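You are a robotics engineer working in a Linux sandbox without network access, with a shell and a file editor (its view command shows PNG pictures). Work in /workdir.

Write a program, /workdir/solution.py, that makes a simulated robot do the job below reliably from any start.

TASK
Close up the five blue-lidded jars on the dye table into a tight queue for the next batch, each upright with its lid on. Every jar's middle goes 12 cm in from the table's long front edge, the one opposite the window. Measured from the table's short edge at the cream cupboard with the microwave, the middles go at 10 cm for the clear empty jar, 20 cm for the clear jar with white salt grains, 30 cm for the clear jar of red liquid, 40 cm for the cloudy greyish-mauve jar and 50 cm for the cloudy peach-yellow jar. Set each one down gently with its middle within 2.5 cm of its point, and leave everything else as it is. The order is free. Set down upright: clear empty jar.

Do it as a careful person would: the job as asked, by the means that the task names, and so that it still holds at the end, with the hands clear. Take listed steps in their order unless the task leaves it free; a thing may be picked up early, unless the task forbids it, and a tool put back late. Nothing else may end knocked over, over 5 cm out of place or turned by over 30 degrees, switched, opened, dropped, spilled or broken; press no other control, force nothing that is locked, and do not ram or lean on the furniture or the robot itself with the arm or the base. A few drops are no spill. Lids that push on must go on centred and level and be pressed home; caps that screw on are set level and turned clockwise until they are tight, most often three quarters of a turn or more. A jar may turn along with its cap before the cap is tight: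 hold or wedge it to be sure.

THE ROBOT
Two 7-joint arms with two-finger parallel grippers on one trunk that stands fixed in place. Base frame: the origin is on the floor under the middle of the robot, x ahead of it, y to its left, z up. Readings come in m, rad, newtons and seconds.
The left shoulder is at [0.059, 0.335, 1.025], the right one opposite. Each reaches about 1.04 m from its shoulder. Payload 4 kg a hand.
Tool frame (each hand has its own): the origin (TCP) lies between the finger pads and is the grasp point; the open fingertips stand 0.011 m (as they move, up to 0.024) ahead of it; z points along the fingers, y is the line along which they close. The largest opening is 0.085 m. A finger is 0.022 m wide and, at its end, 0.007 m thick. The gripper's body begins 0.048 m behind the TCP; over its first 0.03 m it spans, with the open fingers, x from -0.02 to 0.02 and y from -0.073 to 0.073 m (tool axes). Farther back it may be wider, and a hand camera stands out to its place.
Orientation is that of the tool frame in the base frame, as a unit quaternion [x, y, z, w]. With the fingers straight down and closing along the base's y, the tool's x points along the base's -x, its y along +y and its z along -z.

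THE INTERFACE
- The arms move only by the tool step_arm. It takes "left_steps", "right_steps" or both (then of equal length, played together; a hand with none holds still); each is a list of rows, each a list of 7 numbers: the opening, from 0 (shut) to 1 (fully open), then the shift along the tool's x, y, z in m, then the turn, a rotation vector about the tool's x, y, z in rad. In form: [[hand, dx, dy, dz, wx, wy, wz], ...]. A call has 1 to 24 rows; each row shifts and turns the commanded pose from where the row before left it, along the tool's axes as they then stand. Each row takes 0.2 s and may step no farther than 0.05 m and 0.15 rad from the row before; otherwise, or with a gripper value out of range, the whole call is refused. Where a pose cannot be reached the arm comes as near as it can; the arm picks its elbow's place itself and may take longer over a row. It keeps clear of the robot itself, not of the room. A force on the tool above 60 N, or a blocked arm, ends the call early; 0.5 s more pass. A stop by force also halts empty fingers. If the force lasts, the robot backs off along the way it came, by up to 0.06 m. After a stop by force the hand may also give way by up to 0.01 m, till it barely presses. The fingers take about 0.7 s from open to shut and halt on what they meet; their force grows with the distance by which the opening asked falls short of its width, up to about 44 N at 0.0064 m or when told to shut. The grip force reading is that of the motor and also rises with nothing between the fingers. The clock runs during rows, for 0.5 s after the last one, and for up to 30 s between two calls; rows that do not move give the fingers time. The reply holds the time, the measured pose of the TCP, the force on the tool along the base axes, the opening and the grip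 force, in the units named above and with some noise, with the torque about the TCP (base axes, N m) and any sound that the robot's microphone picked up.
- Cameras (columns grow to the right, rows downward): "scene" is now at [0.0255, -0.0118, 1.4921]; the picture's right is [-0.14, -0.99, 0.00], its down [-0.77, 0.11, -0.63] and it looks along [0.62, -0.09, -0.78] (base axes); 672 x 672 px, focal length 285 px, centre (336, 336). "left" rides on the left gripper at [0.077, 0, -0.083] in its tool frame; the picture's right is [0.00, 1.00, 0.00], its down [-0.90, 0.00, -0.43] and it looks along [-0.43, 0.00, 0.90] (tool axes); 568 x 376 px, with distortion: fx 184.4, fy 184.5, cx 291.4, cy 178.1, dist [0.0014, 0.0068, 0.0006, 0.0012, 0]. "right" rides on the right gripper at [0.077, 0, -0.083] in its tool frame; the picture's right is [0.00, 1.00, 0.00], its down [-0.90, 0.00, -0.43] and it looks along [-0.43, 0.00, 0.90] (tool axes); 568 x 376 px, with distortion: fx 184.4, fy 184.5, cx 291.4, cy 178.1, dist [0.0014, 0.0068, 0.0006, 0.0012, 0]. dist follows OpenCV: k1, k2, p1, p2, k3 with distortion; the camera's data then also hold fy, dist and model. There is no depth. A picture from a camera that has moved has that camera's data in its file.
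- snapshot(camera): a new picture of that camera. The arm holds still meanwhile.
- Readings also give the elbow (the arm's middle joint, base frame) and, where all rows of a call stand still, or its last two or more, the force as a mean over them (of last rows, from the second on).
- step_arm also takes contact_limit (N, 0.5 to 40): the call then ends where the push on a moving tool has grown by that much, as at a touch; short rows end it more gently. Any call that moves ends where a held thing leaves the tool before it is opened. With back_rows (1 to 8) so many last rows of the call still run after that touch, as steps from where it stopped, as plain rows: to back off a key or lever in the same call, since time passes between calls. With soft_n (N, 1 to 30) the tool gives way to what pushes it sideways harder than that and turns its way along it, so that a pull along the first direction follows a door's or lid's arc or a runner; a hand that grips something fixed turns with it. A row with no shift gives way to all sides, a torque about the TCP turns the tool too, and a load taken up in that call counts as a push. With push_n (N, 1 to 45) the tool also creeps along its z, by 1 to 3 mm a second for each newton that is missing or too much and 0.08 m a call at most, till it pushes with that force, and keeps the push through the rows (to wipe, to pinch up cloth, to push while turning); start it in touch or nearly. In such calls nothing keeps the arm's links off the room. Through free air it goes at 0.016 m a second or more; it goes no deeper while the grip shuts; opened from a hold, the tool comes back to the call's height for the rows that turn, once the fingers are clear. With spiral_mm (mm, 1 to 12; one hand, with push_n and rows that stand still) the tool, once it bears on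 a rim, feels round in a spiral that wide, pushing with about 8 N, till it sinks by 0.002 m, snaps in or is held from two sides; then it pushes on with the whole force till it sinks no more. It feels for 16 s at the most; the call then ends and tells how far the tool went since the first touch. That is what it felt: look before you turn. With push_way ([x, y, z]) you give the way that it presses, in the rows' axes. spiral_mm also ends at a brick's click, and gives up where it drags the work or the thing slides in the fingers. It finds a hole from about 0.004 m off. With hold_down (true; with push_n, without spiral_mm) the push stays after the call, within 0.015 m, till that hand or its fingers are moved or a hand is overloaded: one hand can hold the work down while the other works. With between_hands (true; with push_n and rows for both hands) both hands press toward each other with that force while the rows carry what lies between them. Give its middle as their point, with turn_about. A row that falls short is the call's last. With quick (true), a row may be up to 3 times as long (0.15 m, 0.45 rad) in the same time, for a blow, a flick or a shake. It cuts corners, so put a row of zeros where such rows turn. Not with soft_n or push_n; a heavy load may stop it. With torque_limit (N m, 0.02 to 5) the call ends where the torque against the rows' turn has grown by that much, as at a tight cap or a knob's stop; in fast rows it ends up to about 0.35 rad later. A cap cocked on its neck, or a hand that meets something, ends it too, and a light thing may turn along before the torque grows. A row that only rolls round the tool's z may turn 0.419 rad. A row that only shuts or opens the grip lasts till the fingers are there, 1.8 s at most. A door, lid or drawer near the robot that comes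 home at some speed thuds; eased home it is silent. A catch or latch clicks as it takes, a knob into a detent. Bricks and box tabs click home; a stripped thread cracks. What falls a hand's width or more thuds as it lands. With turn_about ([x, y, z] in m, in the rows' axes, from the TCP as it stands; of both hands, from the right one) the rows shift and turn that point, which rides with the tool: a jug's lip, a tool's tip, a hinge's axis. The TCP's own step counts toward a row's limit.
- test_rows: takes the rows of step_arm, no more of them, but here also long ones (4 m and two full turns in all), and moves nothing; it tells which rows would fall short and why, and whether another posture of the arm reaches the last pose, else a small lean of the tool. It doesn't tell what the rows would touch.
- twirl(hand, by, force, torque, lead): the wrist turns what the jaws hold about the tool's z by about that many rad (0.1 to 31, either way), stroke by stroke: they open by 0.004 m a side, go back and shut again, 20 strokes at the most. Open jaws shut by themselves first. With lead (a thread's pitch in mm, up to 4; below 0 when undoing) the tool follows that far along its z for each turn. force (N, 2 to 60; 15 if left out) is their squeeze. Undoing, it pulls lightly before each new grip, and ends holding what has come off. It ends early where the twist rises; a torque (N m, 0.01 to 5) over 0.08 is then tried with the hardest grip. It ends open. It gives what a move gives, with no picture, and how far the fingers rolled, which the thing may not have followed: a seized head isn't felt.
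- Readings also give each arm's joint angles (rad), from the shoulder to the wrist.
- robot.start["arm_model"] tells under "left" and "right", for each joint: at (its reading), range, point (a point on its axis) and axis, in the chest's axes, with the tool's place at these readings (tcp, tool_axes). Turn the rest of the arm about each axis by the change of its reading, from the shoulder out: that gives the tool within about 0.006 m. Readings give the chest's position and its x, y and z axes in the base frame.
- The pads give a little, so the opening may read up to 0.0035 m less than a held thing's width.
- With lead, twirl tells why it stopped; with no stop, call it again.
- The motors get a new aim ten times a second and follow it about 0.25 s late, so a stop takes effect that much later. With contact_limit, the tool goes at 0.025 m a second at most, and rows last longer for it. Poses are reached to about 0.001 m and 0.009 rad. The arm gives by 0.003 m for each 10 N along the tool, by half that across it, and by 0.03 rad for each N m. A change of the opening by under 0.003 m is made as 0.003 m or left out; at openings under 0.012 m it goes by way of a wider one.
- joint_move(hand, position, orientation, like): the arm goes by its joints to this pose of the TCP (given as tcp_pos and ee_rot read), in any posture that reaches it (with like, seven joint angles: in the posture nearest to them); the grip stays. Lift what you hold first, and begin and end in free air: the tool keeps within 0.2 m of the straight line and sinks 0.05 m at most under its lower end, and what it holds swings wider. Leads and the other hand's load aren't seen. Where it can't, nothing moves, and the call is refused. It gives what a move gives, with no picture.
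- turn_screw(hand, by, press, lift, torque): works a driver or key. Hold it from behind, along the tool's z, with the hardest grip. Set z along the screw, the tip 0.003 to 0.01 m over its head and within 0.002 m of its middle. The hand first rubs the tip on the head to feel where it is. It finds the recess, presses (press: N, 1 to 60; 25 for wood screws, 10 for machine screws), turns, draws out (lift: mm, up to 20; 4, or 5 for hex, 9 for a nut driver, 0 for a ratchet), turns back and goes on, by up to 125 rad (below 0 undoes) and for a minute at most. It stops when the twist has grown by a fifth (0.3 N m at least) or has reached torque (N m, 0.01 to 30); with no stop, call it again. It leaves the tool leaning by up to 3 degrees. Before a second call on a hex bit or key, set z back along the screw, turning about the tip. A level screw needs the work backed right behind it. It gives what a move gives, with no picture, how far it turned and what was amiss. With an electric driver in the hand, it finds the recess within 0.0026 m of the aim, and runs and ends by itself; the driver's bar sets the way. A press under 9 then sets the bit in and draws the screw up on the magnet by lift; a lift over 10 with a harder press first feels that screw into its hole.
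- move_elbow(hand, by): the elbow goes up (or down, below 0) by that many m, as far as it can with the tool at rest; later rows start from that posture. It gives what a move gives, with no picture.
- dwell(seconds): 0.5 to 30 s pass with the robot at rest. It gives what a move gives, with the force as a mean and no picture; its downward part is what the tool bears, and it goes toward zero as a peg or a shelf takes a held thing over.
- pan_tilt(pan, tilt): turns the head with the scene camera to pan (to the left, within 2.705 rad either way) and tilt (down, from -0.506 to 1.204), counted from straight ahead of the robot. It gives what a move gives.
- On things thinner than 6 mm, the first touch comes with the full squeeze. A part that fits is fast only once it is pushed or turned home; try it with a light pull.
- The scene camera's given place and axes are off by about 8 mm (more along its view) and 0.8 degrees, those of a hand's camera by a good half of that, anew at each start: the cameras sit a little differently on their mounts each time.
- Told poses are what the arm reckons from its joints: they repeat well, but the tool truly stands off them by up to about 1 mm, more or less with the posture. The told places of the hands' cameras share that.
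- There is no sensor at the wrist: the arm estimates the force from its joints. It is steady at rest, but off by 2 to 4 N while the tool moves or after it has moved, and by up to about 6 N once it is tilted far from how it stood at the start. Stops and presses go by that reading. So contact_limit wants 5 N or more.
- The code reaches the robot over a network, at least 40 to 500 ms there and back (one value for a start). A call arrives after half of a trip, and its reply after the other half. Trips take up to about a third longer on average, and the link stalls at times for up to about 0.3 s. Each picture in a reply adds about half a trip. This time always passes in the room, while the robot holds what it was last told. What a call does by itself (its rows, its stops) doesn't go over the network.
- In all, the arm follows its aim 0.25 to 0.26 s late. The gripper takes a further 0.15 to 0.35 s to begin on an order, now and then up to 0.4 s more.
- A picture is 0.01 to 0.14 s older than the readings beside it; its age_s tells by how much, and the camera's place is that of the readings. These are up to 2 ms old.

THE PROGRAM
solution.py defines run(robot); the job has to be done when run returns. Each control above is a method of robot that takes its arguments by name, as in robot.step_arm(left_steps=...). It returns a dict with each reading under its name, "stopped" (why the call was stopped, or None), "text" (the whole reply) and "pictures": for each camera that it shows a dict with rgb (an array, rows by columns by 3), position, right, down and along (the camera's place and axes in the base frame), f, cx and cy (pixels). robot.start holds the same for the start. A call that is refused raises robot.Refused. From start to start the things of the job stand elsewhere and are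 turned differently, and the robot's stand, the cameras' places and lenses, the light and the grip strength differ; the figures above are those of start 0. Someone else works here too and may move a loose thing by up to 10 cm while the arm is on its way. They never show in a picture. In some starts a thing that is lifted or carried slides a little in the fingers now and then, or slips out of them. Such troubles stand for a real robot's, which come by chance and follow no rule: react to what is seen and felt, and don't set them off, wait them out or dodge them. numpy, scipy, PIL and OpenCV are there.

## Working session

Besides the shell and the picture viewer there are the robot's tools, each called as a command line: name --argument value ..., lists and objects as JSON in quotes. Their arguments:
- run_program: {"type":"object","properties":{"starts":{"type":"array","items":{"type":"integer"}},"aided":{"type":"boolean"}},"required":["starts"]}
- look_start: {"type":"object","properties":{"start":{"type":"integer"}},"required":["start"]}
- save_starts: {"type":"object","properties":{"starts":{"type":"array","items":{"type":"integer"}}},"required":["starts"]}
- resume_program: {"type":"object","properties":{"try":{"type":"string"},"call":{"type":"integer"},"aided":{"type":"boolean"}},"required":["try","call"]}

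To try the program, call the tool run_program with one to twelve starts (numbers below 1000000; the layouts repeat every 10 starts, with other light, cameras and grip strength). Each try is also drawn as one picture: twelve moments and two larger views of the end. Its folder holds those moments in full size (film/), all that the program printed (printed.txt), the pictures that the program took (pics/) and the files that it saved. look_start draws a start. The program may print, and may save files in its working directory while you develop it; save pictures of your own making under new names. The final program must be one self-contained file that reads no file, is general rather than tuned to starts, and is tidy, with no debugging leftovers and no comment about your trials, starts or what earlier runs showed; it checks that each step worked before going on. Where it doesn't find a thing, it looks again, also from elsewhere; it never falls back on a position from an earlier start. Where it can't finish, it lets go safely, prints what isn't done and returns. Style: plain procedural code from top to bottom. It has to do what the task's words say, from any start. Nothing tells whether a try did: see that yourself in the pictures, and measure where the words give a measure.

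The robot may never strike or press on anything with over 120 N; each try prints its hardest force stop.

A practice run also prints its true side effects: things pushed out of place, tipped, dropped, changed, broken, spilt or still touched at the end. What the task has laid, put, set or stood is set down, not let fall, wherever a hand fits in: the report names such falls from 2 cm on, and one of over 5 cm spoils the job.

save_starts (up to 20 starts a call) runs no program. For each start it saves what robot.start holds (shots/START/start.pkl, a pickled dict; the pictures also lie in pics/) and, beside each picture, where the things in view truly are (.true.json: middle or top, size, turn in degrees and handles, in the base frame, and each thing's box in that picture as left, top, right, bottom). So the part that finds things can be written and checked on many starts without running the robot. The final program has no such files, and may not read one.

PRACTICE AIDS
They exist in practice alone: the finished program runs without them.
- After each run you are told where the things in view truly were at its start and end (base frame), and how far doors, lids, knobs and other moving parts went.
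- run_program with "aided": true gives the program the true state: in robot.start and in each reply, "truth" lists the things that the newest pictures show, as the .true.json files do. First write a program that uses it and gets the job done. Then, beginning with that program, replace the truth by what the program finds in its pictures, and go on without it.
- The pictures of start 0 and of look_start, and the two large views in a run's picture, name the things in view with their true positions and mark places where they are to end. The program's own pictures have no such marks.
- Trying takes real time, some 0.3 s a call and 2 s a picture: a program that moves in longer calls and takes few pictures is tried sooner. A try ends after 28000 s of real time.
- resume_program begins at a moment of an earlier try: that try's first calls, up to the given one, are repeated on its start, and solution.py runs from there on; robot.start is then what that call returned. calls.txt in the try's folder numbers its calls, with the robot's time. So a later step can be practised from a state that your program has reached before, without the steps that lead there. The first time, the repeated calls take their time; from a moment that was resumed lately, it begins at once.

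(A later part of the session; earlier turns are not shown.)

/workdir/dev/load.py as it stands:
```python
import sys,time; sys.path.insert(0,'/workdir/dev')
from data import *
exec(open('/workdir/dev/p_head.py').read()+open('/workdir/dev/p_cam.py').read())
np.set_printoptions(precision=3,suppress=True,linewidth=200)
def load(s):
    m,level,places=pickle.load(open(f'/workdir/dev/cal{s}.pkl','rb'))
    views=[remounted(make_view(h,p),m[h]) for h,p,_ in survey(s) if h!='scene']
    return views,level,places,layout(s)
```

```bash
cd /workdir && cat dev/p_table.py dev/p_kind.py dev/p_things.py
```

```text
# ---------------------------------------------------------------- the table

def mosaic(views, grid):
    """The median colour over all views at each point of a grid, lids left out; NaN if unseen."""
    layers = []
    for view in views:
        pixels = project(view, grid)
        seen = (sample(view["clear"], pixels) > 0.99) & (sample(view["blue"], pixels) < LID_BLUE)
        layers.append(np.where(seen[..., None], sample(view["rgb"], pixels), np.nan))
    layers = np.sort(layers, axis=0)
    count = np.isfinite(layers).sum(0)
    return np.take_along_axis(layers, count[None] // 2, 0)[0]


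def rise(profile):
    """How much a profile steps up at each place, both sharply and for good."""
    score = np.zeros(len(profile))
    for width in (3, 15):
        score += ndimage.correlate1d(profile, np.sign(np.arange(-width, width + 1)) / width) / 2
    return score


def find_table(views, height):
    """The front left corner and the axes (inward, leftward) of the table, or None.

    The table is told from the floor before it by its dye stains.
    """
    cell, rounded_rim = 0.002, 0.012
    xs, ys = np.arange(0.3, 0.95, cell), np.arange(-0.55, 0.65, cell)
    colour = np.log(mosaic(views, level_grid(xs, ys, height - rounded_rim)) + 10)
    hue = colour - colour.mean(2, keepdims=True)
    floor = np.nanmedian(hue[:45].reshape(-1, 3), 0)
    stain = np.clip((np.nan_to_num(np.linalg.norm(hue - floor, axis=2)) - 0.04) / 0.12, 0, 1)
    middle = np.array([xs.mean(), ys.mean()])
    offsets = level_grid(xs, ys, 0)[..., :2] - middle

    def squared(angle):
        axes = np.array([[np.cos(angle), np.sin(angle)], [-np.sin(angle), np.cos(angle)]])
        return axes, sample(stain, ((offsets @ axes + middle - [xs[0], ys[0]]) / cell)[..., ::-1])

    angle = 0.0
    for span in (20, 2):
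        angles = angle + np.radians(np.linspace(-span, span, 21))
        angle = angles[np.argmax([rise(squared(a)[1].mean(1)).max() for a in angles])]
    axes, square = squared(angle)
    front = rise(square.mean(1))
    row = front.argmax()
    side = -rise(square[row + 10:row + 85].mean(0))
    column = side.argmax()
    if front[row] < 0.2 or side[column] < 0.3:
        return None
    corner = middle + (offsets[row, column] + [rounded_rim / 2, rounded_rim / 6]) @ axes
    return {"corner": corner, "axes": axes, "height": height}


def on_table(table, inward, along):
    """The place so far in from the front edge and so far from the edge at the cupboard."""
    return table["corner"] + np.array([inward, -along]) @ table["axes"]


# ---------------------------------------------------------------- what is in the jars

# Red over green and green over blue, as logarithms, through the side of each jar.
TINTS = {"empty": (0.03, -0.09), "salt": (0.02, -0.09), "red": (0.37, -0.13),
         "mauve": (0.12, -0.14), "peach": (0.19, 0.10)}
GRAIN_OF_SALT = -4.75


def hidden(view, points, places, height):
    """Which points lie behind the hand, a lid or the body of a jar at one of these places."""
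    pixels = project(view, points)[None]
    hide = (sample(view["clear"], pixels)[0] < 0.99) | (sample(view["blue"], pixels)[0] > LID_BLUE)
    for z in height + np.linspace(0.02, JAR_HEIGHT, 6):
        share = (z - points[:, 2:]) / (view["position"][2] - points[:, 2:])
        crossing = (points + share * (view["position"] - points))[:, :2]
        for place in places:
            hide |= np.linalg.norm(crossing - place, axis=1) < LID_RADIUS + 0.003
    return hide


def contents(views, place, others, height):
    """Tint and graininess at the bottom of the jar at `place`; NaN for what no view shows."""
    spots = level_grid(*[np.linspace(-0.02, 0.02, 21)] * 2, 0).reshape(-1, 3)
    spots = spots[np.linalg.norm(spots, axis=1) <= 0.02] + np.r_[place, height + 0.004]
    tints, grains = [], []
    for view in views:
        shown = ~hidden(view, spots, others, height)
        if shown.mean() < 0.5 or np.linalg.norm(spots[0] - view["position"]) > 0.62:
            continue
        pixels = project(view, spots[shown])[None]
        tints.append(-np.diff(np.log(np.median(sample(view["rgb"], pixels)[0], 0) + 10)))
        smooth = np.log(cv2.GaussianBlur(view["rgb"], (0, 0), 0.8) + 10)
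        label = (smooth[..., 0] - smooth[..., 2] > 0.12) | (smooth[..., 0] > np.log(220))
        bare = sample(cv2.dilate(label.astype(np.float32), np.ones((5, 5))), pixels) == 0
        if bare.sum() > 0.3 * len(spots):
            bright = smooth.mean(2)
            detail = sample(bright - cv2.medianBlur(bright, 5), pixels)[bare]
            grains.append(np.log(np.abs(detail).mean() + 1e-4))
    tint = np.median(tints, 0) if tints else np.full(2, np.nan)
    return tint, np.percentile(grains, 15) if grains else np.nan


def name_jars(views, places, height, known):
    """Give each place a kind. Returns the jars and the kinds that are in doubt.

    A jar that still stands where a known one stood keeps that one's kind.
    """
    kinds = list(QUEUE)
    cost = np.zeros((len(places), len(kinds)))
    for i, place in enumerate(places):
        tint, grain = contents(views, place, np.delete(places, i, 0), height)
        DEBUG("contents", place, tint, grain)
        for k, kind in enumerate(kinds):
            cost[i, k] = np.nan_to_num(np.linalg.norm(tint - TINTS[kind]) / 0.05, nan=2)
            if kind == "salt":
                cost[i, k] -= np.nan_to_num(np.clip(3 * (grain - GRAIN_OF_SALT), -3, 3))
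            if kind in known and np.linalg.norm(known[kind] - place) < 0.01:
                cost[i, k] -= 10
    rows, columns = linear_sum_assignment(cost)
    doubtful = []
    for i, k in zip(rows, columns):
        barred = cost.copy()
        barred[i, k] = 1e3
        if barred[linear_sum_assignment(barred)].sum() - cost[rows, columns].sum() < 1.5:
            doubtful.append(kinds[k])
    return {kinds[k]: places[i] for i, k in zip(rows, columns)}, doubtful


# ---------------------------------------------------------------- other things on the table

ROOM_ORIGIN = np.array([0.15, -0.95, 0.0])
ROOM_VOXEL = 0.005
ROOM_SHAPE = (210, 360, 70)


def agreement(views, images, xs, ys, z):
    """How well the views' edges coincide on the level plane at height z (0 to about 1)."""
    coarse = level_grid(xs.reshape(-1, 4).mean(1), ys.reshape(-1, 4).mean(1), z)
    total, squares, count = 0, 0, 0
    for view, image in zip(views, images):
        flat = sample(image, cv2.resize(project(view, coarse).astype(np.float32), None, fx=4, fy=4))
        seen = cv2.erode((flat[..., 3] > 0.99).astype(np.float32), None)
        colour = np.ascontiguousarray(flat[..., :3])
        edges = np.dstack([cv2.Sobel(colour, -1, 1, 0), cv2.Sobel(colour, -1, 0, 1)])
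        energy = np.einsum("ijk,ijk->ij", edges, edges)
        gain = seen / np.sqrt(cv2.GaussianBlur(energy * seen, (0, 0), 1.5) + 0.09)
        total, squares, count = total + edges * gain[..., None], squares + energy * gain ** 2, count + seen
    pairs = np.einsum("ijk,ijk->ij", total, total) - squares
    return cv2.GaussianBlur(pairs / np.maximum(count * (count - 1), 40), (0, 0), 1.2)


def standing_points(views, table):
    """Points on whatever stands above the table top, by stereo over all views."""
    cell = 0.0025
    xs = table["corner"][0] - 0.06 + cell * np.arange(256)
    ys = table["corner"][1] - 1.05 + cell * np.arange(512)
    zs = table["height"] + np.arange(-0.016, 0.245, 0.008)
    images = [np.dstack([np.log(cv2.GaussianBlur(view["rgb"], (0, 0), 0.8) + 10), view["clear"]])
              for view in views]
    volume = np.array([agreement(views, images, xs, ys, z) for z in zs])
    k, i, j = np.nonzero(volume > 0.3)
    points, score = np.column_stack([xs[i], ys[j], zs[k]]), volume[k, i, j]

    # A real point is the best match along its line of sight in most of the views.
    wins, seen = np.zeros(len(score)), np.zeros(len(score))
    for view in views:
        column, row = np.round(project(view, points)).astype(int).T
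        best = np.zeros_like(view["clear"])
        shown = (row >= 0) & (row < best.shape[0]) & (column >= 0) & (column < best.shape[1])
        shown[shown] = view["clear"][row[shown], column[shown]] > 0
        at = row[shown], column[shown]
        np.maximum.at(best, at, score[shown])
        wins[shown] += score[shown] > 0.8 * cv2.dilate(best, None)[at]
        seen += shown
    inward = (points[:, :2] - table["corner"]) @ table["axes"][0]
    points[:, 2] -= table["height"]
    return points[(score > 0.46) & (wins > 0.6 * seen) & (points[:, 2] > 0.035) & (inward > 0.045)]


def free_room(points, places):
    """Distance to the nearest thing that is not a jar, for each voxel over the table."""
    for place in places:
        near = np.linalg.norm(points[:, :2] - place, axis=1) < LID_RADIUS + 0.012
        points = points[~(near & (points[:, 2] < JAR_HEIGHT + 0.04))]
    points = points[KDTree(points[:, :2]).query_ball_point(points[:, :2], 0.035, return_length=True) >= 8]
    tops = np.zeros(ROOM_SHAPE[:2], np.float32)
    i, j = np.clip(np.round((points - ROOM_ORIGIN) / ROOM_VOXEL).astype(int)[:, :2], 0,
                   np.subtract(tops.shape, 1)).T
    np.maximum.at(tops, (i, j), points[:, 2])
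    # A bottle shows mainly by its nozzle and cap, which are slimmer than its body.
    wider = cv2.dilate(np.where(tops > 0.19, tops, 0), cv2.getStructuringElement(cv2.MORPH_ELLIPSE, (9, 9)))
    tops = np.maximum(tops, wider)
    solid = (ROOM_VOXEL * np.arange(ROOM_SHAPE[2]) <= tops[..., None]) & (tops[..., None] > 0)
    if not solid.any():
        return np.ones(ROOM_SHAPE, np.float32)
    return (ndimage.distance_transform_edt(~solid) * ROOM_VOXEL).astype(np.float32)
```

```bash
cd /workdir && cat dev/p_plan.py
```

```text
# ---------------------------------------------------------------- the hand's shape and reach

PITCH = np.radians(25)
GRASP_HEIGHT = 0.058
GRASP_SHORT = 0.008
ENTRY = 0.045
CARRY_LIFT = 0.012
WRIST_BEHIND = 0.31


def tool_axes(yaw, pitch=PITCH):
    """The tool's axes with the fingers heading `yaw`, dipped by `pitch`, the camera on top."""
    z = np.array([np.cos(yaw) * np.cos(pitch), np.sin(yaw) * np.cos(pitch), -np.sin(pitch)])
    y = np.array([np.sin(yaw), -np.cos(yaw), 0.0])
    return np.column_stack([np.cross(y, z), y, z])


def grasp_pose(stance, height, back=0.0, up=0.0):
    """The tool's pose for a stance (x and y of the jar, yaw of the hand), drawn back and raised."""
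    x, y, yaw = stance
    axes = tool_axes(yaw)
    position = [x - GRASP_SHORT * np.cos(yaw), y - GRASP_SHORT * np.sin(yaw), height + GRASP_HEIGHT + up]
    return position - back * axes[:, 2], axes


def hand_spheres(opening, back, up):
    """Spheres (x, y, z, radius) that fill the hand, for a jar at the origin and no yaw."""
    half, ahead = opening / 2, 0.28 * (0.085 - opening)
    spheres = [(0, 0, z, 0.041) for z in np.arange(-0.095, -0.26, -0.025)]
    spheres += [(0, 0, -0.28, 0.05), (0, 0, -WRIST_BEHIND, 0.058), (0.085, 0, -0.1, 0.025)]
    for side in (-1, 1):
        spheres.append((0.06, side * 0.03, -0.15, 0.025))
        for edge in (-1, 1):
            spheres += [(edge * 0.005, side * (half + 0.006), z + ahead, 0.007) for z in (0.004, -0.01, -0.024)]
            spheres += [(edge * 0.008, side * (half + 0.021), z + ahead, 0.01) for z in (-0.044, -0.058)]
            spheres += [(edge * 0.008, side * (0.04 + half / 2), z, 0.01) for z in (-0.072, -0.088)]
    spheres = np.array(spheres)
    position, axes = grasp_pose((0, 0, 0), 0, back, up)
    return np.column_stack([position + spheres[:, :3] @ axes.T, spheres[:, 3]])


CARRYING = np.vstack([hand_spheres(0.0675, 0, CARRY_LIFT / 2),
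                      (0, 0, 0.09, LID_RADIUS), (0, 0, 0.04, 0.033)])
REACHING_IN = np.vstack([hand_spheres(0.085, back, 0) for back in np.linspace(0, ENTRY, 5)]
                        + [hand_spheres(0.085, ENTRY, up) for up in np.arange(0.012, 0.16, 0.012)])


def sphere_centres(spheres, stances):
    x, y, yaw = np.asarray(stances, np.float32).T[:, :, None]
    ahead, aside = spheres[:, :2].astype(np.float32).T
    cos, sin = np.cos(yaw), np.sin(yaw)
    return x + ahead * cos - aside * sin, y + ahead * sin + aside * cos


def gap_to_things(room, spheres, stances):
    x, y = sphere_centres(spheres, stances)
    index = [(c - o) / ROOM_VOXEL for c, o in zip((x, y, np.broadcast_to(spheres[:, 2], x.shape)), ROOM_ORIGIN)]
    return (ndimage.map_coordinates(room, index, order=1, mode="nearest") - spheres[:, 3]).min(1)


def gap_to_jar(place, spheres, stances):
    x, y = sphere_centres(spheres, stances)
    out = np.hypot(x - np.float32(place[0]), y - np.float32(place[1]))
    z, radius = spheres[:, 2:].astype(np.float32).T
    neck = JAR_HEIGHT - LID_HEIGHT
    off_lid = np.maximum(np.maximum(z - JAR_HEIGHT, neck - z), 0)
    to_lid = np.hypot(np.maximum(out - LID_RADIUS, 0), off_lid)
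    to_wall = np.where(z < neck, out - FOOT_RADIUS - (NECK_RADIUS - FOOT_RADIUS) * z / neck, 1)
    return (np.minimum(to_lid, to_wall) - radius).min(1)


def gap_to_reach(world, hand, stances):
    """How far the wrist is from the ends of its reach, scaled to weigh like a gap."""
    position, axes = grasp_pose((0, 0, 0), world["table"]["height"])
    wrist = position - WRIST_BEHIND * axes[:, 2]
    x, y = (c[:, 0] for c in sphere_centres(wrist[None], stances))
    shoulder = world["shoulders"][hand]
    span = np.sqrt((x - shoulder[0]) ** 2 + (y - shoulder[1]) ** 2 + (wrist[2] - shoulder[2]) ** 2)
    across = y * np.sign(shoulder[1]) + 0.2
    return np.min([span - 0.275, 0.7 - span, x - 0.24, across], 0) / 3


def gap(world, hand, spheres, stances, others):
    gaps = [gap_to_things(world["room"], spheres, stances), gap_to_reach(world, hand, stances)]
    return np.min(gaps + [gap_to_jar(place, spheres, stances) for place in others], 0)


def tightness(gaps, least):
    """A cost that grows as a gap closes and is infinite under the least one allowed."""
    return np.where(gaps < least, np.inf, (np.maximum(0.025 - gaps, 0) / 0.01) ** 2)


# ---------------------------------------------------------------- planning

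STEP = 0.01
YAWS = np.radians(np.arange(-75, 76, 15))
AT_GOAL = 0.012
MOVE_COST = 0.5
USUAL_COST = 0.72


def stance_grid(world):
    """All stances over the table's front part, the links between them and their fixed gaps."""
    table = world["table"]
    inward, along, yaw = np.meshgrid(np.arange(3, 50) * STEP, np.arange(3, 100) * STEP, YAWS, indexing="ij")
    places = table["corner"] + np.column_stack([inward.ravel(), -along.ravel()]) @ table["axes"]
    stances = np.column_stack([places, yaw.ravel()])
    number = np.pad(np.arange(len(stances)).reshape(yaw.shape), 1, mode="edge")
    moves = [(i, j, 0) for i in (-1, 0, 1) for j in (-1, 0, 1) if i or j] + [(0, 0, -1), (0, 0, 1)]
    links = np.stack([np.roll(number, move, (0, 1, 2))[1:-1, 1:-1, 1:-1].ravel() for move in moves], 1)
    over_table = np.minimum(inward, along).ravel() - 0.02
    things = np.minimum(gap_to_things(world["room"], CARRYING, stances), over_table)
    return {"stances": stances, "links": links.astype(np.int32),
            "lengths": STEP * np.linalg.norm(np.multiply(moves, [1, 1, 2]), axis=1), "jar gaps": {},
            "gaps": {hand: np.minimum(things, gap_to_reach(world, hand, stances)) for hand in HANDS}}


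def docks(world, hand, place, others, least):
    """The grid's stances round a place, and what it costs to reach in or draw back at each."""
    stances = world["grid"]["stances"]
    nodes = np.nonzero(np.linalg.norm(stances[:, :2] - place, axis=1) < 0.95 * STEP)[0]
    exact = np.column_stack([np.tile(place, (len(nodes), 1)), stances[nodes, 2]])
    cost = 0.08 * tightness(gap(world, hand, REACHING_IN, exact, others), least) + 0.04 * exact[:, 2] ** 2
    return nodes, cost + 3 * np.linalg.norm(stances[nodes, :2] - place, axis=1)


def plan_carry(world, hand, start, end, others, least):
    """The cheapest way to take a jar from start to end among the others: (cost, stances) or None."""
    grid = world["grid"]
    if any(np.linalg.norm(end - place) < 2 * LID_RADIUS + least for place in others):
        return None
    sources, entering = docks(world, hand, start, others, least)
    targets, leaving = docks(world, hand, end, others, least)
    if not (np.isfinite(entering).any() and np.isfinite(leaving).any()):
        return None
    gaps = grid["gaps"][hand]
    for place in others:
        key = tuple(np.round(place, 3))
        if key not in grid["jar gaps"]:
            grid["jar gaps"][key] = gap_to_jar(place, CARRYING, grid["stances"]).astype(np.float32)
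        gaps = np.minimum(gaps, grid["jar gaps"][key])
    toll = 0.5 + tightness(gaps, least)
    count, degree = grid["links"].shape
    graph = sparse.csr_matrix((
        np.r_[(toll[grid["links"]] * grid["lengths"]).ravel(), entering + STEP * toll[sources]],
        np.r_[grid["links"].ravel(), sources],
        np.r_[np.arange(count + 1) * degree, count * degree + len(sources)]), (count + 1, count + 1))
    costs, previous = dijkstra(graph, indices=count, return_predecessors=True, limit=20)
    totals = costs[targets] + leaving
    if not np.isfinite(totals.min()):
        return None
    nodes = [targets[totals.argmin()]]
    while previous[nodes[-1]] != count:
        nodes.append(previous[nodes[-1]])
    path = grid["stances"][nodes[::-1]]
    path = np.vstack([np.r_[start, path[0, 2]], path, np.r_[end, path[-1, 2]]])
    path[1:-1] = ndimage.gaussian_filter1d(path, 1.2, axis=0, mode="nearest")[1:-1]
    if gap(world, hand, CARRYING, path, others).min() < least - 0.003:
        return None
    return totals.min(), path


def parking_places(world, jars):
    """A few free places, well away from the queue and from the jars, to put a jar aside."""
    stances = world["grid"]["stances"]
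    places = stances[:, :2]
    room = np.maximum(*world["grid"]["gaps"].values())
    taken = np.array(list(jars.values()) + list(world["goals"].values()))
    apart = np.linalg.norm(places[:, None] - taken, axis=2).min(1)
    score = np.where(room > 0.025, np.minimum(apart, 0.2), 0) - 0.2 * (places - taken[-1]) @ world["table"]["axes"][0]
    score[(apart < 0.1) | (room < 0.025)] = -np.inf
    chosen = []
    while len(chosen) < 5 and np.isfinite(score.max()):
        chosen.append(places[score.argmax()])
        score[np.linalg.norm(places - chosen[-1], axis=1) < 0.12] = -np.inf
    return chosen


def misplaced(world, jars):
    return [kind for kind, place in jars.items() if np.linalg.norm(place - world["goals"][kind]) > AT_GOAL]


def plan_moves(world, least, budget):
    """Search for the moves that bring every jar to its goal, putting some aside first if need be.

    Returns the moves (kind, hand, stances) and whether they do the whole job.
    """
    ticket = itertools.count()
    queue = [(0.0, next(ticket), 0.0, world["jars"], [], None)]
    parking = parking_places(world, world["jars"])
    expanded, best = set(), (len(misplaced(world, world["jars"])), [])
    while queue and budget > 0:
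        _, _, cost, jars, moves, untried = heapq.heappop(queue)
        if untried is not None:
            kind, end = untried
            others = [place for other, place in jars.items() if other != kind]
            after = dict(jars, **{kind: end})
            for hand in HANDS:
                if not moves and (kind, hand) in world["barred"]:
                    continue
                carry = plan_carry(world, hand, jars[kind], end, others, least)
                if carry is not None:
                    total = cost + MOVE_COST + carry[0]
                    heapq.heappush(queue, (total + USUAL_COST * len(misplaced(world, after)), next(ticket),
                                           total, after, moves + [(kind, hand, carry[1])], None))
                    budget -= 1
            budget -= 0.2
            continue
        todo = misplaced(world, jars)
        arrangement = tuple(np.round(list(jars.values()), 3).ravel())
        if not todo:
            return moves, True
        if arrangement in expanded:
            continue
        expanded.add(arrangement)
        if len(todo) < best[0]:
            best = len(todo), moves
        for kind in jars:
            ends = [] if any(move[0] == kind for move in moves) else list(parking)
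            for end in ends + [world["goals"][kind]] * (kind in todo):
                left = len(misplaced(world, dict(jars, **{kind: end})))
                heapq.heappush(queue, (cost + USUAL_COST * (left + 1), next(ticket), cost, jars, moves, (kind, end)))
    return best[1], False


def plan_job(world):
    """Moves with room to spare if there are any, or else tighter ones, or a part of the job."""
    for least in (0.012, 0.006, 0.0):
        moves, whole = plan_moves(world, least, 900)
        DEBUG("plan", least, whole, [(k, h, np.round(p[0], 3).tolist(), np.round(p[-1], 3).tolist()) for k, h, p in moves])
        if whole:
            break
    return moves
```

```bash
cd /workdir && cat dev/p_run.py
```

```text
# ---------------------------------------------------------------- moving the arms

OPEN = 1.0
LOOSE = 0.93
GRIP = 0.66


def other_hand(hand):
    return "right" if hand == "left" else "left"


def tool_pose(world, hand):
    reading = world["reading"]
    return np.array(reading[f"{hand}_tcp_pos"]), Rotation.from_quat(reading[f"{hand}_ee_rot"]).as_matrix()


def is_at(world, hand, pose):
    position, axes = tool_pose(world, hand)
    return (np.linalg.norm(position - pose[0]) < 0.005
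            and Rotation.from_matrix(axes.T @ pose[1]).magnitude() < 0.04)


def rows_through(pose, poses, opening, stride, swivel=0.1):
    """Rows that lead from one pose through the others, at most `stride` and `swivel` in each."""
    rows = []
    for (position, axes), (target, target_axes) in zip([pose] + poses, poses):
        turn = Rotation.from_matrix(axes.T @ target_axes).as_rotvec()
        count = int(max(np.linalg.norm(target - position) / stride, np.linalg.norm(turn) / swivel)) + 1
        for _ in range(count):
            rows.append([opening] + (np.r_[(target - position) @ axes, turn] / count).tolist())
            axes = axes @ Rotation.from_rotvec(turn / count).as_matrix()
    return rows


def travel(robot, world, routes, opening=OPEN, stride=0.04, **limits):
    """Lead each hand through its poses. Returns whether they arrived unhindered."""
    rows = {hand: rows_through(tool_pose(world, hand), poses, opening, stride) for hand, poses in routes.items()}
    count = max(map(len, rows.values()))
    for hand in rows:
        rows[hand] += [[opening] + [0.0] * 6] * (count - len(rows[hand]))
    for first in range(0, count, 24):
        steps = {f"{hand}_steps": rows[hand][first:first + 24] for hand in rows}
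        try:
            world["reading"] = robot.step_arm(**steps, **limits)
        except robot.Refused:
            return False
        DEBUG_MOVE(world, routes)
        if world["reading"]["stopped"]:
            return False
    return all(is_at(world, hand, poses[-1]) for hand, poses in routes.items())


def shifted(world, hand, shift):
    """The route that moves a hand by so much from where it is."""
    position, axes = tool_pose(world, hand)
    return {hand: [(position + shift, axes)]}


def upright_posture(robot, hand, pose):
    """Joint angles that put the tool at this pose with the elbow up and the wrist unwound."""
    model = robot.start["arm_model"][hand]
    target = pose[0] - robot.start["chest position"]

    def misfit(angles):
        position, axes = np.array(model["tcp"]), np.transpose(model["tool_axes"])
        for point, axis, change in reversed(list(zip(model["point"], model["axis"], angles - model["at"]))):
            turn = Rotation.from_rotvec(np.multiply(axis, change)).as_matrix()
            position, axes = point + turn @ (position - point), turn @ axes
        return np.r_[4 * (position - target), Rotation.from_matrix(axes.T @ pose[1]).as_rotvec(), angles[2]]

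    # A level hand bends up from the forearm, a steep one bends down.
    bend = np.sign(np.arcsin(-pose[1][2, 2]) - np.pi / 4)
    wrist = target - WRIST_BEHIND * pose[1][:, 2] - model["point"][1]
    heading = np.arctan2(wrist[1], wrist[0]) * model["axis"][0][2]
    limits = np.array([2.8, 2.1, 2.8, 2.5, 2.1, 2.0, 2.1])
    fits = [least_squares(misfit, [np.clip(heading, -2, 2), 0.3, 0, 1.7, roll, bend, -roll], bounds=(-limits, limits))
            for roll in (0, -1.5, 1.5)]
    return min(fits, key=lambda fit: fit.cost + 1e-4 * np.sum((fit.x[4:] - [0, 3 * bend, 0]) ** 2)).x


def swing(robot, world, hand, pose):
    """Take a raised, empty hand to another high pose by its joints."""
    if not is_at(world, hand, pose):
        try:
            world["reading"] = robot.joint_move(
                hand=hand, position=pose[0].tolist(), orientation=Rotation.from_matrix(pose[1]).as_quat().tolist(),
                like=upright_posture(robot, hand, pose).tolist())
        except robot.Refused as refusal:
            DEBUG("refused", refusal)
            return False
        DEBUG_MOVE(world, {hand: [pose]})
    return is_at(world, hand, pose)


def set_fingers(robot, world, hand, opening):
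    """Open or shut the fingers and wait for them. Returns the width between them."""
    world["reading"] = robot.step_arm(**{f"{hand}_steps": [[opening] + [0.0] * 6] * 5})
    DEBUG_MOVE(world, {hand: [tool_pose(world, hand)]})
    return world["reading"][f"{hand}_gripper_width"]


# ---------------------------------------------------------------- surveying the table

HIGH = 0.105
# Per row of pictures: reach ahead, height below HIGH, outward yaw and pitch of the hands.
SURVEY_ROWS = [(0.47, 0.0, 0, 63), (0.55, 0.08, -10, 42), (0.67, 0.0, -20, 60)]
SURVEY_COLUMNS = {"left": (0.32, 0.16, 0.0), "right": (-0.16, -0.32, -0.48)}
SURVEY_SHIFTS = [(0.0, 0.0), (0.02, 0.06), (-0.02, -0.06), (0.03, -0.03)]


def high_pose(world, hand, x, y, below, outward, pitch):
    shoulder = world["shoulders"][hand]
    return (np.array([x, y, shoulder[2] + HIGH - below]),
            tool_axes(np.radians(outward) * np.sign(shoulder[1]), np.radians(pitch)))


def stand_aside(robot, world, hand):
    """Put a hand out of the other's way, where its camera overlooks the table."""
    side = np.sign(world["shoulders"][hand][1])
    return swing(robot, world, hand, high_pose(world, hand, 0.42, 0.54 * side, 0.0, -35, 32))


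def look(robot, world, hand):
    view = make_view(hand, robot.snapshot(camera=hand)["pictures"][hand])
    return remounted(view, world["mounts"][hand]) if "mounts" in world else view


def take_pictures(robot, world, shift):
    """Sweep both hands over the table in three rows and return their cameras' views."""
    views = []
    for row, (x, below, outward, pitch) in enumerate(SURVEY_ROWS):
        for column in (2, 1, 0) if row % 2 else (0, 1, 2):
            poses = {hand: high_pose(world, hand, x + shift[0], SURVEY_COLUMNS[hand][column] + shift[1],
                                     below, outward, pitch) for hand in HANDS}
            if views:
                travel(robot, world, {hand: [poses[hand]] for hand in HANDS})
            elif not all(swing(robot, world, hand, poses[hand]) for hand in world["last used first"]):
                return []
            views += [look(robot, world, hand) for hand in HANDS]
    return views


def measure_table(world, views):
    """Calibrate the cameras on the lids and find the table and the goals. Returns the mended views."""
    level = rough_lid_level(views)
    groups = [] if level is None else group_sightings(views, level)[:len(QUEUE)]
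    if len(groups) < 3:
        return []
    mounts, level, _ = calibrate(views, groups, level)
    views = [remounted(view, mounts[view["camera"]]) for view in views]
    table = find_table(views, level - JAR_HEIGHT)
    DEBUG("table", table, level, mounts)
    if table is None:
        return []
    goals = {kind: on_table(table, QUEUE_DEPTH, along) for kind, along in QUEUE.items()}
    world.update(mounts=mounts, level=level, table=table, goals=goals)
    return views


def survey(robot, world):
    """Find the table and the jars, looking again from elsewhere while anything is unclear.

    Returns the views in which all jars were found, or None.
    """
    for shift in SURVEY_SHIFTS:
        last_chance = shift == SURVEY_SHIFTS[-1]
        views = take_pictures(robot, world, shift)
        if "table" not in world:
            views = measure_table(world, views)
        groups = group_sightings(views, world["level"]) if views else []
        counts = [len(group) for group in groups]
        DEBUG("groups", counts, [np.round(np.median([lid["top"][:2] for _, lid in group], 0), 4).tolist() for group in groups])
        if len(groups) < len(QUEUE) or (len(groups) > len(QUEUE) and not last_chance):
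            print(f"Saw {len(groups)} lids; looking again.")
            continue
        places = np.array([np.median([lid["top"][:2] for _, lid in group], 0) for group in groups[:len(QUEUE)]])
        jars, doubtful = name_jars(views, places, world["table"]["height"], world["jars"])
        DEBUG("jars", jars, doubtful)
        if doubtful and not last_chance:
            print(f"Unsure of the {', '.join(doubtful)} jars; looking again.")
            continue
        world["jars"] = jars
        return views
    return None


def all_as_known(world, views, held=None):
    """Whether every lid in these views is that of a known jar or the one held at this place."""
    tops = np.array([np.r_[place, world["level"]] for place in world["jars"].values()])
    for view in views:
        for lid in find_lids(view, world["level"]):
            pixel = project(view, lid["top"])
            if held is not None:
                size = LID_RADIUS * view["focal"][0] / np.linalg.norm(held - view["position"])
                if np.linalg.norm(project(view, held) - pixel) < size:
                    continue
            pixels = np.linalg.norm(project(view, tops) - pixel, axis=1).min()
            metres = np.linalg.norm(tops - lid["top"], axis=1).min()
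            DEBUG("   lid", view["camera"], np.round(lid["top"][:2], 3), round(pixels, 1), round(metres, 4), len(lid["rim"][0]))
            if pixels > 4 and metres > 0.012:
                print("A jar is not where it was.")
                return False
    return True


# ---------------------------------------------------------------- moving one jar

HOVER = 0.23
SLIGHT_LEAN = np.radians(5)


def within_reach(robot, world, hand, stances):
    """Whether the arm, from where it hovers, can follow the whole move."""
    height = world["table"]["height"]
    picked = stances[np.unique(np.linspace(0, len(stances) - 1, 18).astype(int))]
    poses = [grasp_pose(stances[0], height, ENTRY)] + [grasp_pose(stance, height) for stance in picked]
    poses += [grasp_pose(stances[-1], height, ENTRY, up) for up in (0, HOVER)]
    answer = robot.test_rows(**{f"{hand}_steps": rows_through(tool_pose(world, hand), poses, OPEN, 1, np.pi)})
    DEBUG("test", answer["text"][:300])
    return f"{hand} hand would fall short" not in answer


def reach_in(robot, world, kind, hand, yaw):
    """Bring the open fingers round the jar, checking at each step that all stands as it stood."""
    height = world["table"]["height"]
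    for back, up in ((ENTRY, HOVER), (ENTRY, 0.11), (ENTRY, 0.05), (ENTRY, 0), (0, 0)):
        pose = grasp_pose(np.r_[world["jars"][kind], yaw], height, back, up)
        world["reached in"] = back < ENTRY
        if not (is_at(world, hand, pose) or travel(robot, world, {hand: [pose]}, stride=0.02)):
            return False
        views = [look(robot, world, camera) for camera in (other_hand(hand), hand)]
        lid = fit_lid(views[1], np.r_[world["jars"][kind], world["level"]])
        DEBUG("  target", kind, back, up, lid and (np.round(lid[0][:2] - world["jars"][kind], 4), len(lid[1][0])))
        if not all_as_known(world, views):
            return False
        if lid is None and up == HOVER:
            continue
        if lid is None or np.linalg.norm(lid[0][:2] - world["jars"][kind]) > 0.008:
            print(f"The {kind} jar is not where it was.")
            return False
        world["jars"][kind] = lid[0][:2]
    return True


def jar_in_hand(robot, world, hand):
    """Look at the jar between the fingers. Returns how it sits there, or None."""
    view = look(robot, world, hand)
    position, axes = tool_pose(world, hand)
    heading = axes[:2, 2] / np.linalg.norm(axes[:2, 2])
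    seat = position + np.r_[GRASP_SHORT * heading, JAR_HEIGHT - GRASP_HEIGHT]
    for ahead, down in ((0, 0), (0.008, 0.012), (-0.012, 0.012)):
        lid = fit_leaning_lid(view, seat + np.r_[ahead * heading, -down])
        DEBUG("  held", lid and (np.round(lid[0] - seat, 4), round(np.degrees(np.linalg.norm(lid[1])), 1), 0))
        if lid is not None and np.linalg.norm(lid[0] - seat) < 0.03:
            top, lean = lid[0], np.linalg.norm(lid[1])
            foot = top - Rotation.from_rotvec(lid[1]).apply([0, 0, JAR_HEIGHT])
            return {"view": view, "top": top, "place": foot[:2] if lean > SLIGHT_LEAN else top[:2],
                    "above": foot[2] - FOOT_RADIUS * np.sin(lean) - world["table"]["height"],
                    "slid": lean > SLIGHT_LEAN or np.linalg.norm(top - seat) > 0.008}
    return None


def holds_jar(world, hand):
    return 0.059 < world["reading"][f"{hand}_gripper_width"] < 0.079


def set_down(robot, world, hand):
    """Lower the held jar slowly until it stands on the table."""
    for attempt in range(3):
        if not holds_jar(world, hand):
            return
        jar = jar_in_hand(robot, world, hand)
        above = jar["above"] if jar else tool_pose(world, hand)[0][2] - world["table"]["height"] - GRASP_HEIGHT
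        if above < (0.002 if attempt else 0.0):
            return
        travel(robot, world, shifted(world, hand, [0, 0, -above - 0.002]), GRIP, stride=0.003, contact_limit=6)


def grip_anew(robot, world, hand, yaw):
    """Stand a jar that has slid on the table, take it properly and lift it again."""
    set_down(robot, world, hand)
    set_fingers(robot, world, hand, LOOSE)
    jar = jar_in_hand(robot, world, hand)
    if jar is None:
        return False
    pose = grasp_pose(np.r_[jar["place"], yaw], world["table"]["height"])
    if not travel(robot, world, {hand: [pose]}, LOOSE, stride=0.006):
        return False
    set_fingers(robot, world, hand, GRIP)
    return holds_jar(world, hand) and travel(robot, world, shifted(world, hand, [0, 0, CARRY_LIFT]), GRIP)


def carry(robot, world, kind, hand, stances):
    """Carry the gripped jar just over the table, checking it and its way after each stretch."""
    for stretch in [stances[:1]] + np.array_split(stances[1:], len(stances) // 9 + 1):
        poses = [grasp_pose(stance, world["table"]["height"], up=CARRY_LIFT) for stance in stretch]
        arrived = travel(robot, world, {hand: poses}, GRIP, stride=0.016)
        jar = jar_in_hand(robot, world, hand)
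        if arrived and jar and jar["slid"]:
            print(f"The {kind} jar has slid; gripping it anew.")
            jar = grip_anew(robot, world, hand, stretch[-1, 2]) and jar_in_hand(robot, world, hand)
        if not (arrived and jar and holds_jar(world, hand)):
            print(f"The {kind} jar is not safely held.")
            return False
        world["jars"][kind] = jar["place"]
        if not all_as_known(world, [jar["view"], look(robot, world, other_hand(hand))], jar["top"]):
            return False
    offset = stances[-1, :2] - jar["place"]
    return np.linalg.norm(offset) < 0.003 or travel(robot, world, shifted(world, hand, np.r_[offset, 0]), GRIP, 0.01)


def withdraw(robot, world, kind, hand):
    """Open the hand, draw it back from the jar and raise it. Returns whether the jar was seen standing."""
    standing = False
    if world["reached in"]:
        set_fingers(robot, world, hand, OPEN)
        jar = jar_in_hand(robot, world, hand)
        travel(robot, world, shifted(world, hand, -ENTRY * tool_pose(world, hand)[1][:, 2]), stride=0.015)
        lid = jar and fit_lid(look(robot, world, hand), np.r_[jar["place"], world["level"]])
        if lid:
            world["jars"][kind], standing = lid[0][:2], True
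    rise_by = grasp_pose((0, 0, 0), world["table"]["height"], ENTRY, HOVER)[0][2] - tool_pose(world, hand)[0][2]
    travel(robot, world, shifted(world, hand, [0, 0, rise_by]), stride=0.03)
    return standing


def move_jar(robot, world, kind, hand, stances):
    """Make one planned move. Returns whether it went as planned; the hand ends open and raised."""
    hover = grasp_pose(stances[0], world["table"]["height"], ENTRY, HOVER)
    ready = stand_aside(robot, world, other_hand(hand)) and swing(robot, world, hand, hover)
    world["last used first"] = hand, other_hand(hand)
    if not (ready and within_reach(robot, world, hand, stances)):
        print(f"The {hand} arm cannot make the move with the {kind} jar.")
        world["barred"].add((kind, hand))
        return False
    carried = False
    if reach_in(robot, world, kind, hand, stances[0, 2]):
        set_fingers(robot, world, hand, GRIP)
        if holds_jar(world, hand):
            stances = np.vstack([np.r_[world["jars"][kind], stances[0, 2]], stances[1:]])
            carried = carry(robot, world, kind, hand, stances)
            set_down(robot, world, hand)
    standing = withdraw(robot, world, kind, hand)
    DEBUG("placed", kind, carried, standing, np.round(world["jars"][kind] - stances[-1, :2], 4))
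    return carried and standing and np.linalg.norm(world["jars"][kind] - stances[-1, :2]) < AT_GOAL


# ---------------------------------------------------------------- the job

ROUNDS = 15


def stand_back(robot, world):
    """Take both hands well away. Returns whether the jars still stand where they are known to."""
    for hand in world["last used first"]:
        stand_aside(robot, world, hand)
    return bool(world["jars"]) and all_as_known(world, [look(robot, world, hand) for hand in HANDS])


def run(robot):
    chest = np.array(robot.start["chest position"])
    world = {"reading": robot.start, "jars": {}, "barred": set(), "last used first": HANDS,
             "shoulders": {hand: chest + robot.start["arm_model"][hand]["point"][1] for hand in HANDS}}
    for hand in HANDS:
        rise_by = world["shoulders"][hand][2] + HIGH - tool_pose(world, hand)[0][2]
        travel(robot, world, shifted(world, hand, [0, 0, rise_by]))

    for _ in range(ROUNDS):
        views = survey(robot, world)
        if views is None:
            break
        if not misplaced(world, world["jars"]):
            if stand_back(robot, world):
                print("All five jars stand in the queue.")
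                return
            continue
        world["room"] = free_room(standing_points(views, world["table"]), world["jars"].values())
        world["grid"] = stance_grid(world)
        moves = plan_job(world)
        if not moves:
            break
        for kind, hand, stances in moves:
            DEBUG("MOVE", kind, hand, world["reading"]["time"])
            if not move_jar(robot, world, kind, hand, stances):
                break
            world["barred"].clear()

    stand_back(robot, world)
    if views is None:
        print("The table and all five jars could not be made out.")
    left = misplaced(world, world["jars"]) if world["jars"] else QUEUE
    print("Not done, as far as last seen:", ", ".join(f"the {kind} jar" for kind in left) or "the last check")
```

```bash
cd /workdir && cat dev/rl.py dev/piclist.py dev/summ.py; ls runs/012_start913 | head; grep -n "target\|MOVE\|placed\|held" runs/012_start913/debug.txt | cut -c1-150 | head -120
```

```text
import sys,json,glob,re; sys.path.insert(0,'/workdir'); sys.path.insert(0,'/workdir/dev')
from solution import *
import solution
solution.DEBUG=lambda *a:None
from PIL import Image
from piclist import tcp_of
array=np.array
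def pic(f):
    j=json.load(open(f[:-4]+'.json')); j['rgb']=np.array(Image.open(f).convert('RGB')); return j
def runinfo(d):
    t=open(d+'/debug.txt').read(); mounts=eval(re.search(r"\{'left': array.*?\}",t,re.S).group(0))
    table=eval(re.search(r"\{'corner'.*?\}",t,re.S).group(0).replace('\n',''))
    J=[eval(l[5:l.rindex('}')+1]) for l in t.splitlines() if l.startswith('jars')]
    fs=[f for f in sorted(glob.glob(d+'/pics/*_[lr]*.png'),key=lambda f:int(f.split('/')[-1].split('_')[0])) if '/000_' not in f]
    return mounts,table,J,fs
def view_of(f,mounts=None):
    h=f[:-4].split('_')[-1]; v=make_view(h,pic(f))
    return remounted(v,mounts[h]) if mounts else v
import sys,json,glob,numpy as np
def tcp_of(f):
    j=json.load(open(f[:-4]+'.json')); A=np.column_stack([j['right'],j['down'],j['along']])@np.array([[0,1,0],[-.9,0,-.43],[-.43,0,.9]])
    return np.array(j['position'])-A@[0.077,0,-0.083]
if __name__=='__main__':
    for f in sorted(glob.glob(sys.argv[1]+'/pics/*_[lr]*.png'),key=lambda f:int(f.split('/')[-1].split('_')[0])):
        p=tcp_of(f)
        if p[2]<float(sys.argv[2]): print(f.split('/')[-1],p.round(3))
import sys,re,numpy as np
for d in sys.argv[1:]:
    L=open(d+'/debug.txt').read().splitlines()
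    print('==',d,'|',open(d+'/printed.txt').read().strip().replace('\n',' / ')[:400])
    num=lambda s:[float(x) for x in re.findall(r'-?\d+\.\d*(?:e-?\d+)?',s)]
    cur=None
    def flush():
        if cur:
            h=np.array(cur['held']) if cur['held'] else np.zeros((1,4))
            print(f"  {cur['name']:22s} held xy{np.linalg.norm(h[:,:2],axis=1).max()*1000:.0f} dz{h[:,2].min()*1000:.0f}..{h[:,2].max()*1000:.0f} lean{h[:,3].max():.0f} tn{cur['tn']} elb{cur['elb']:.2f} err{cur['err']*1000:.0f} w{min(cur['w'] or [0]):.4f}-{max(cur['w'] or [0]):.4f} F{cur['F']:.0f} {cur['notes']}")
    for l in L:
        if l.startswith('MOVE'):
            flush(); cur=dict(name=l[5:],held=[],elb=9,err=0,w=[],notes='',n=99,tn=99,F=0)
        elif l.startswith('groups'):
            flush(); cur=None; print('  ',l[:l.index(']')+1])
        elif l.startswith('plan'): print('  ',l[:17])
        elif l.startswith('refused') or (l.startswith('test') and 'every row is in reach' not in l): print('  ',l[:300])
        elif l.startswith('    mv') and not cur:
            if not l.rstrip().endswith(']'): print(l[:20],l[l.rindex(']')+1:])
        elif cur is None: continue
        elif l.startswith('  held'):
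            if 'None' in l: cur['notes']+=' [held None]'
            else: cur['held'].append(num(l.replace('float64',''))[:4]); cur['n']=min(cur['n'],int(l.split()[-1][:-1]))
        elif l.startswith('  target'):
            if 'None' in l: cur['notes']+=' ['+l.strip()+']'
            else: cur['tn']=min(cur['tn'],int(l.split()[-1][:-1]))
        elif l.startswith('    mv'):
            cur['elb']=min(cur['elb'],num(l[l.index('elb'):])[2]); cur['err']=max(cur['err'],num(l[l.index('err'):])[0])
            cur['F']=max(cur['F'],np.linalg.norm(num(l[l.index(' F '):])[:3]))
            w=num(l[l.index(' w '):])[0]
            if w<0.084: cur['w'].append(w)
            t=l[l.index(']',l.index('elb'))+1:].strip()
            if t: cur['notes']+=' ['+t.replace('the force on the tool changed by as much as was asked','touch')[:90]+']'
        elif l.startswith('placed') and 'True True' not in l: cur['notes']+=' '+l
    flush()
calls.txt
debug.txt
film
film.png
pics
printed.txt
solution.py
31:MOVE red left 40.1
35:  target red 0.045 0.23 (array([-0.0002,  0.0001]), 60)
42:  target red 0.045 0.11 (array([ 0.    , -0.0006]), 60)
49:  target red 0.045 0.05 (array([-0.0003, -0.    ]), 60)
56:  target red 0.045 0 (array([0.0004, 0.0001]), 60)
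63:  target red 0 0 (array([0.0001, 0.0001]), 56)
71:  held (array([ 0.0016, -0.0009, -0.0016]), np.float64(0.6), 0)
77:  held (array([ 0.0012, -0.0013, -0.0011]), np.float64(0.6), 0)
83:  held (array([ 0.0011, -0.0012, -0.0015]), np.float64(0.7), 0)
87:  held (array([ 0.0011, -0.0009, -0.0016]), np.float64(0.7), 0)
89:  held (array([ 0.0007, -0.0012, -0.0015]), np.float64(0.8), 0)
91:  held (array([ 0.0017, -0.0016, -0.0006]), np.float64(0.9), 0)
94:placed red True True [ 0.0016 -0.0013]
95:MOVE empty left 107.5
98:  target empty 0.045 0.23 (array([ 0.0002, -0.    ]), 60)
106:  target empty 0.045 0.11 (array([0.0003, 0.0001]), 60)
113:  target empty 0.045 0.05 (array([-0.0004, -0.0001]), 60)
119:  target empty 0.045 0 (array([ 0.0002, -0.0001]), 60)
125:  target empty 0 0 (array([-0.0002,  0.0002]), 58)
132:  held (array([ 0.0001, -0.0017,  0.0001]), np.float64(0.8), 0)
137:  held (array([ 0.0009, -0.0012, -0.0001]), np.float64(0.5), 0)
142:  held (array([ 0.0008, -0.0015, -0.0001]), np.float64(0.3), 0)
147:  held (array([ 0.0002, -0.0015, -0.    ]), np.float64(0.5), 0)
151:  held (array([ 0.0002, -0.0015,  0.0001]), np.float64(0.5), 0)
153:  held (array([ 0.0003, -0.0012,  0.    ]), np.float64(0.7), 0)
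155:  held (array([ 0.0005, -0.0013,  0.0017]), np.float64(0.8), 0)
158:placed empty True True [ 0.0006 -0.0005]
159:MOVE mauve left 138.5
162:  target mauve 0.045 0.23 (array([0.0001, 0.0004]), 60)
170:  target mauve 0.045 0.11 (array([ 0.0001, -0.0001]), 60)
179:  target mauve 0.045 0.05 (array([-0.0002, -0.    ]), 60)
188:  target mauve 0.045 0 (array([-0.0001,  0.0003]), 59)
195:  target mauve 0 0 (array([ 0.0004, -0.    ]), 60)
203:  held (array([ 0.001 , -0.0014,  0.0005]), np.float64(0.3), 0)
208:  held (array([ 0.0005, -0.0018,  0.0003]), np.float64(0.9), 0)
212:  held (array([ 0.0006, -0.0012,  0.0001]), np.float64(0.4), 0)
216:  held (array([ 0.0008, -0.0015,  0.0001]), np.float64(0.1), 0)
220:  held (array([ 0.001 , -0.0012,  0.0001]), np.float64(0.2), 0)
222:  held (array([ 0.0008, -0.0008,  0.0003]), np.float64(0.2), 0)
224:  held (array([ 0.0001, -0.0014,  0.0011]), np.float64(0.5), 0)
227:placed mauve True True [ 0.0004 -0.0015]
228:MOVE salt right 169.7
232:  target salt 0.045 0.23 (array([0.0011, 0.0013]), 60)
238:  target salt 0.045 0.11 (array([-0.0018, -0.0004]), 60)
244:  target salt 0.045 0.05 (array([-0.0023,  0.0004]), 46)
251:  target salt 0.045 0 (array([ 0.0001, -0.0013]), 59)
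258:  target salt 0 0 None
263:  held (array([ 0.0015,  0.0005, -0.0038]), np.float64(0.4), 0)
266:placed salt False True [ 0.1652 -0.2369]
293:MOVE salt right 233.6
297:  target salt 0.045 0.23 (array([0.0012, 0.0012]), 60)
303:  target salt 0.045 0.11 (array([-0.0017,  0.0001]), 60)
309:  target salt 0.045 0.05 (array([-0.0025, -0.0001]), 46)
315:  target salt 0.045 0 (array([-0.    ,  0.0002]), 59)
321:  target salt 0 0 None
326:  held (array([ 0.0014, -0.    , -0.0035]), np.float64(0.2), 0)
329:placed salt False True [ 0.165  -0.2367]
356:MOVE salt right 309.6
360:  target salt 0.045 0.23 (array([0.001 , 0.0013]), 60)
366:  target salt 0.045 0.11 (array([-0.0019, -0.0002]), 60)
372:  target salt 0.045 0.05 (array([-0.0022,  0.0001]), 46)
378:  target salt 0.045 0 (array([ 0.0003, -0.0006]), 60)
384:  target salt 0 0 None
389:  held (array([ 0.0008,  0.0003, -0.0034]), np.float64(0.6), 0)
392:placed salt False True [ 0.1652 -0.2379]
419:MOVE salt right 386.4
423:  target salt 0.045 0.23 (array([0.0012, 0.0011]), 60)
429:  target salt 0.045 0.11 (array([-0.0023, -0.    ]), 60)
435:  target salt 0.045 0.05 (array([-0.0022, -0.    ]), 46)
441:  target salt 0.045 0 (array([0.0003, 0.0004]), 57)
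448:  target salt 0 0 None
453:  held (array([ 0.0018, -0.0006, -0.0043]), np.float64(0.5), 0)
456:placed salt False True [ 0.165  -0.2381]
483:MOVE salt right 462.9
487:  target salt 0.045 0.23 (array([0.0014, 0.0016]), 60)
493:  target salt 0.045 0.11 (array([-0.002, -0.   ]), 60)
499:  target salt 0.045 0.05 (array([-0.0025, -0.0001]), 47)
506:  target salt 0.045 0 (array([ 0.0005, -0.0008]), 58)
513:  target salt 0 0 None
518:  held (array([ 0.0011,  0.0008, -0.0027]), np.float64(0.4), 0)
521:placed salt False True [ 0.1654 -0.2373]
548:MOVE salt right 540.3
552:  target salt 0.045 0.23 (array([0.0011, 0.0016]), 60)
558:  target salt 0.045 0.11 (array([-0.002 , -0.0003]), 60)
564:  target salt 0.045 0.05 (array([-0.0023, -0.    ]), 46)
570:  target salt 0.045 0 (array([ 0.0003, -0.0008]), 59)
577:  target salt 0 0 None
582:  held (array([ 0.0007,  0.0007, -0.0046]), np.float64(0.4), 0)
585:placed salt False True [ 0.1651 -0.2366]
612:MOVE salt right 620.4
616:  target salt 0.045 0.23 (array([0.0014, 0.0013]), 60)
622:  target salt 0.045 0.11 (array([-0.0019, -0.0002]), 60)
628:  target salt 0.045 0.05 (array([-0.0025, -0.0004]), 46)
634:  target salt 0.045 0 (array([-0.    ,  0.0005]), 59)
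641:  target salt 0 0 None
646:  held (array([ 0.0016, -0.    , -0.0032]), np.float64(0.3), 0)
649:placed salt False True [ 0.1653 -0.2377]
676:MOVE salt right 697.6
680:  target salt 0.045 0.23 (array([0.0014, 0.0012]), 60)
686:  target salt 0.045 0.11 (array([-0.0022, -0.0002]), 60)
692:  target salt 0.045 0.05 (array([-0.0021,  0.0004]), 47)
698:  target salt 0.045 0 (array([ 0.0003, -0.0007]), 59)
705:  target salt 0 0 None
710:  held (array([ 0.001 ,  0.0008, -0.0032]), np.float64(0.1), 0)
713:placed salt False True [ 0.1653 -0.2373]
740:MOVE salt right 772.3
744:  target salt 0.045 0.23 (array([0.0012, 0.0015]), 60)
750:  target salt 0.045 0.11 (array([-0.0022, -0.0006]), 60)
756:  target salt 0.045 0.05 (array([-0.0022, -0.    ]), 46)
762:  target salt 0.045 0 (array([-0.    ,  0.0006]), 58)
769:  target salt 0 0 None
774:  held (array([ 0.0016, -0.0005, -0.0029]), np.float64(0.1), 0)
777:placed salt False True [ 0.1654 -0.2381]
804:MOVE salt right 847.6
808:  target salt 0.045 0.23 (array([0.0013, 0.0011]), 60)
814:  target salt 0.045 0.11 (array([-0.0021, -0.0002]), 60)
820:  target salt 0.045 0.05 (array([-0.0022,  0.0004]), 47)
826:  target salt 0.045 0 (array([ 0.0001, -0.001 ]), 58)
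832:  target salt 0 0 None
837:  held (array([ 0.0015,  0.0009, -0.0038]), np.float64(0.4), 0)
```

```bash
cd /workdir && grep -n "refused" runs/*/debug.txt | cut -c1-400; cat dev/t_kind2.py | head -60; ls -la /tmp/grain.pkl
```

```text
runs/012_start135/debug.txt:450:refused it found no way there; nothing moved
runs/012_start579/debug.txt:398:refused it found no way there; nothing moved
runs/012_start913/debug.txt:868:refused it found no way there; nothing moved
runs/012_start913/debug.txt:1159:refused it found no way there; nothing moved
exec(open('/workdir/dev/load.py').read())
exec(open('/workdir/dev/p_kind.py').read())
out=[]
for s in (20,23,24,27,28,29):
    views,level,places,T=load(s)
    for k in ('empty','salt'):
        row=[]
        for v in views:
            g=level_grid(T[k][0]-np.linspace(-0.04,0.04,84),T[k][1]-np.linspace(-0.04,0.04,84),0.803)
            im=cv2.remap(v['rgb'],project(v,g).astype(np.float32),None,cv2.INTER_CUBIC)*1.3
            row.append(im)
        out.append(np.hstack(row))
cv2.imwrite('pics/a.png',np.clip(np.vstack(out),0,255).astype(np.uint8)[...,::-1])
-rw-r--r-- 1 agent agent 8079888 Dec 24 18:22 /tmp/grain.pkl
```

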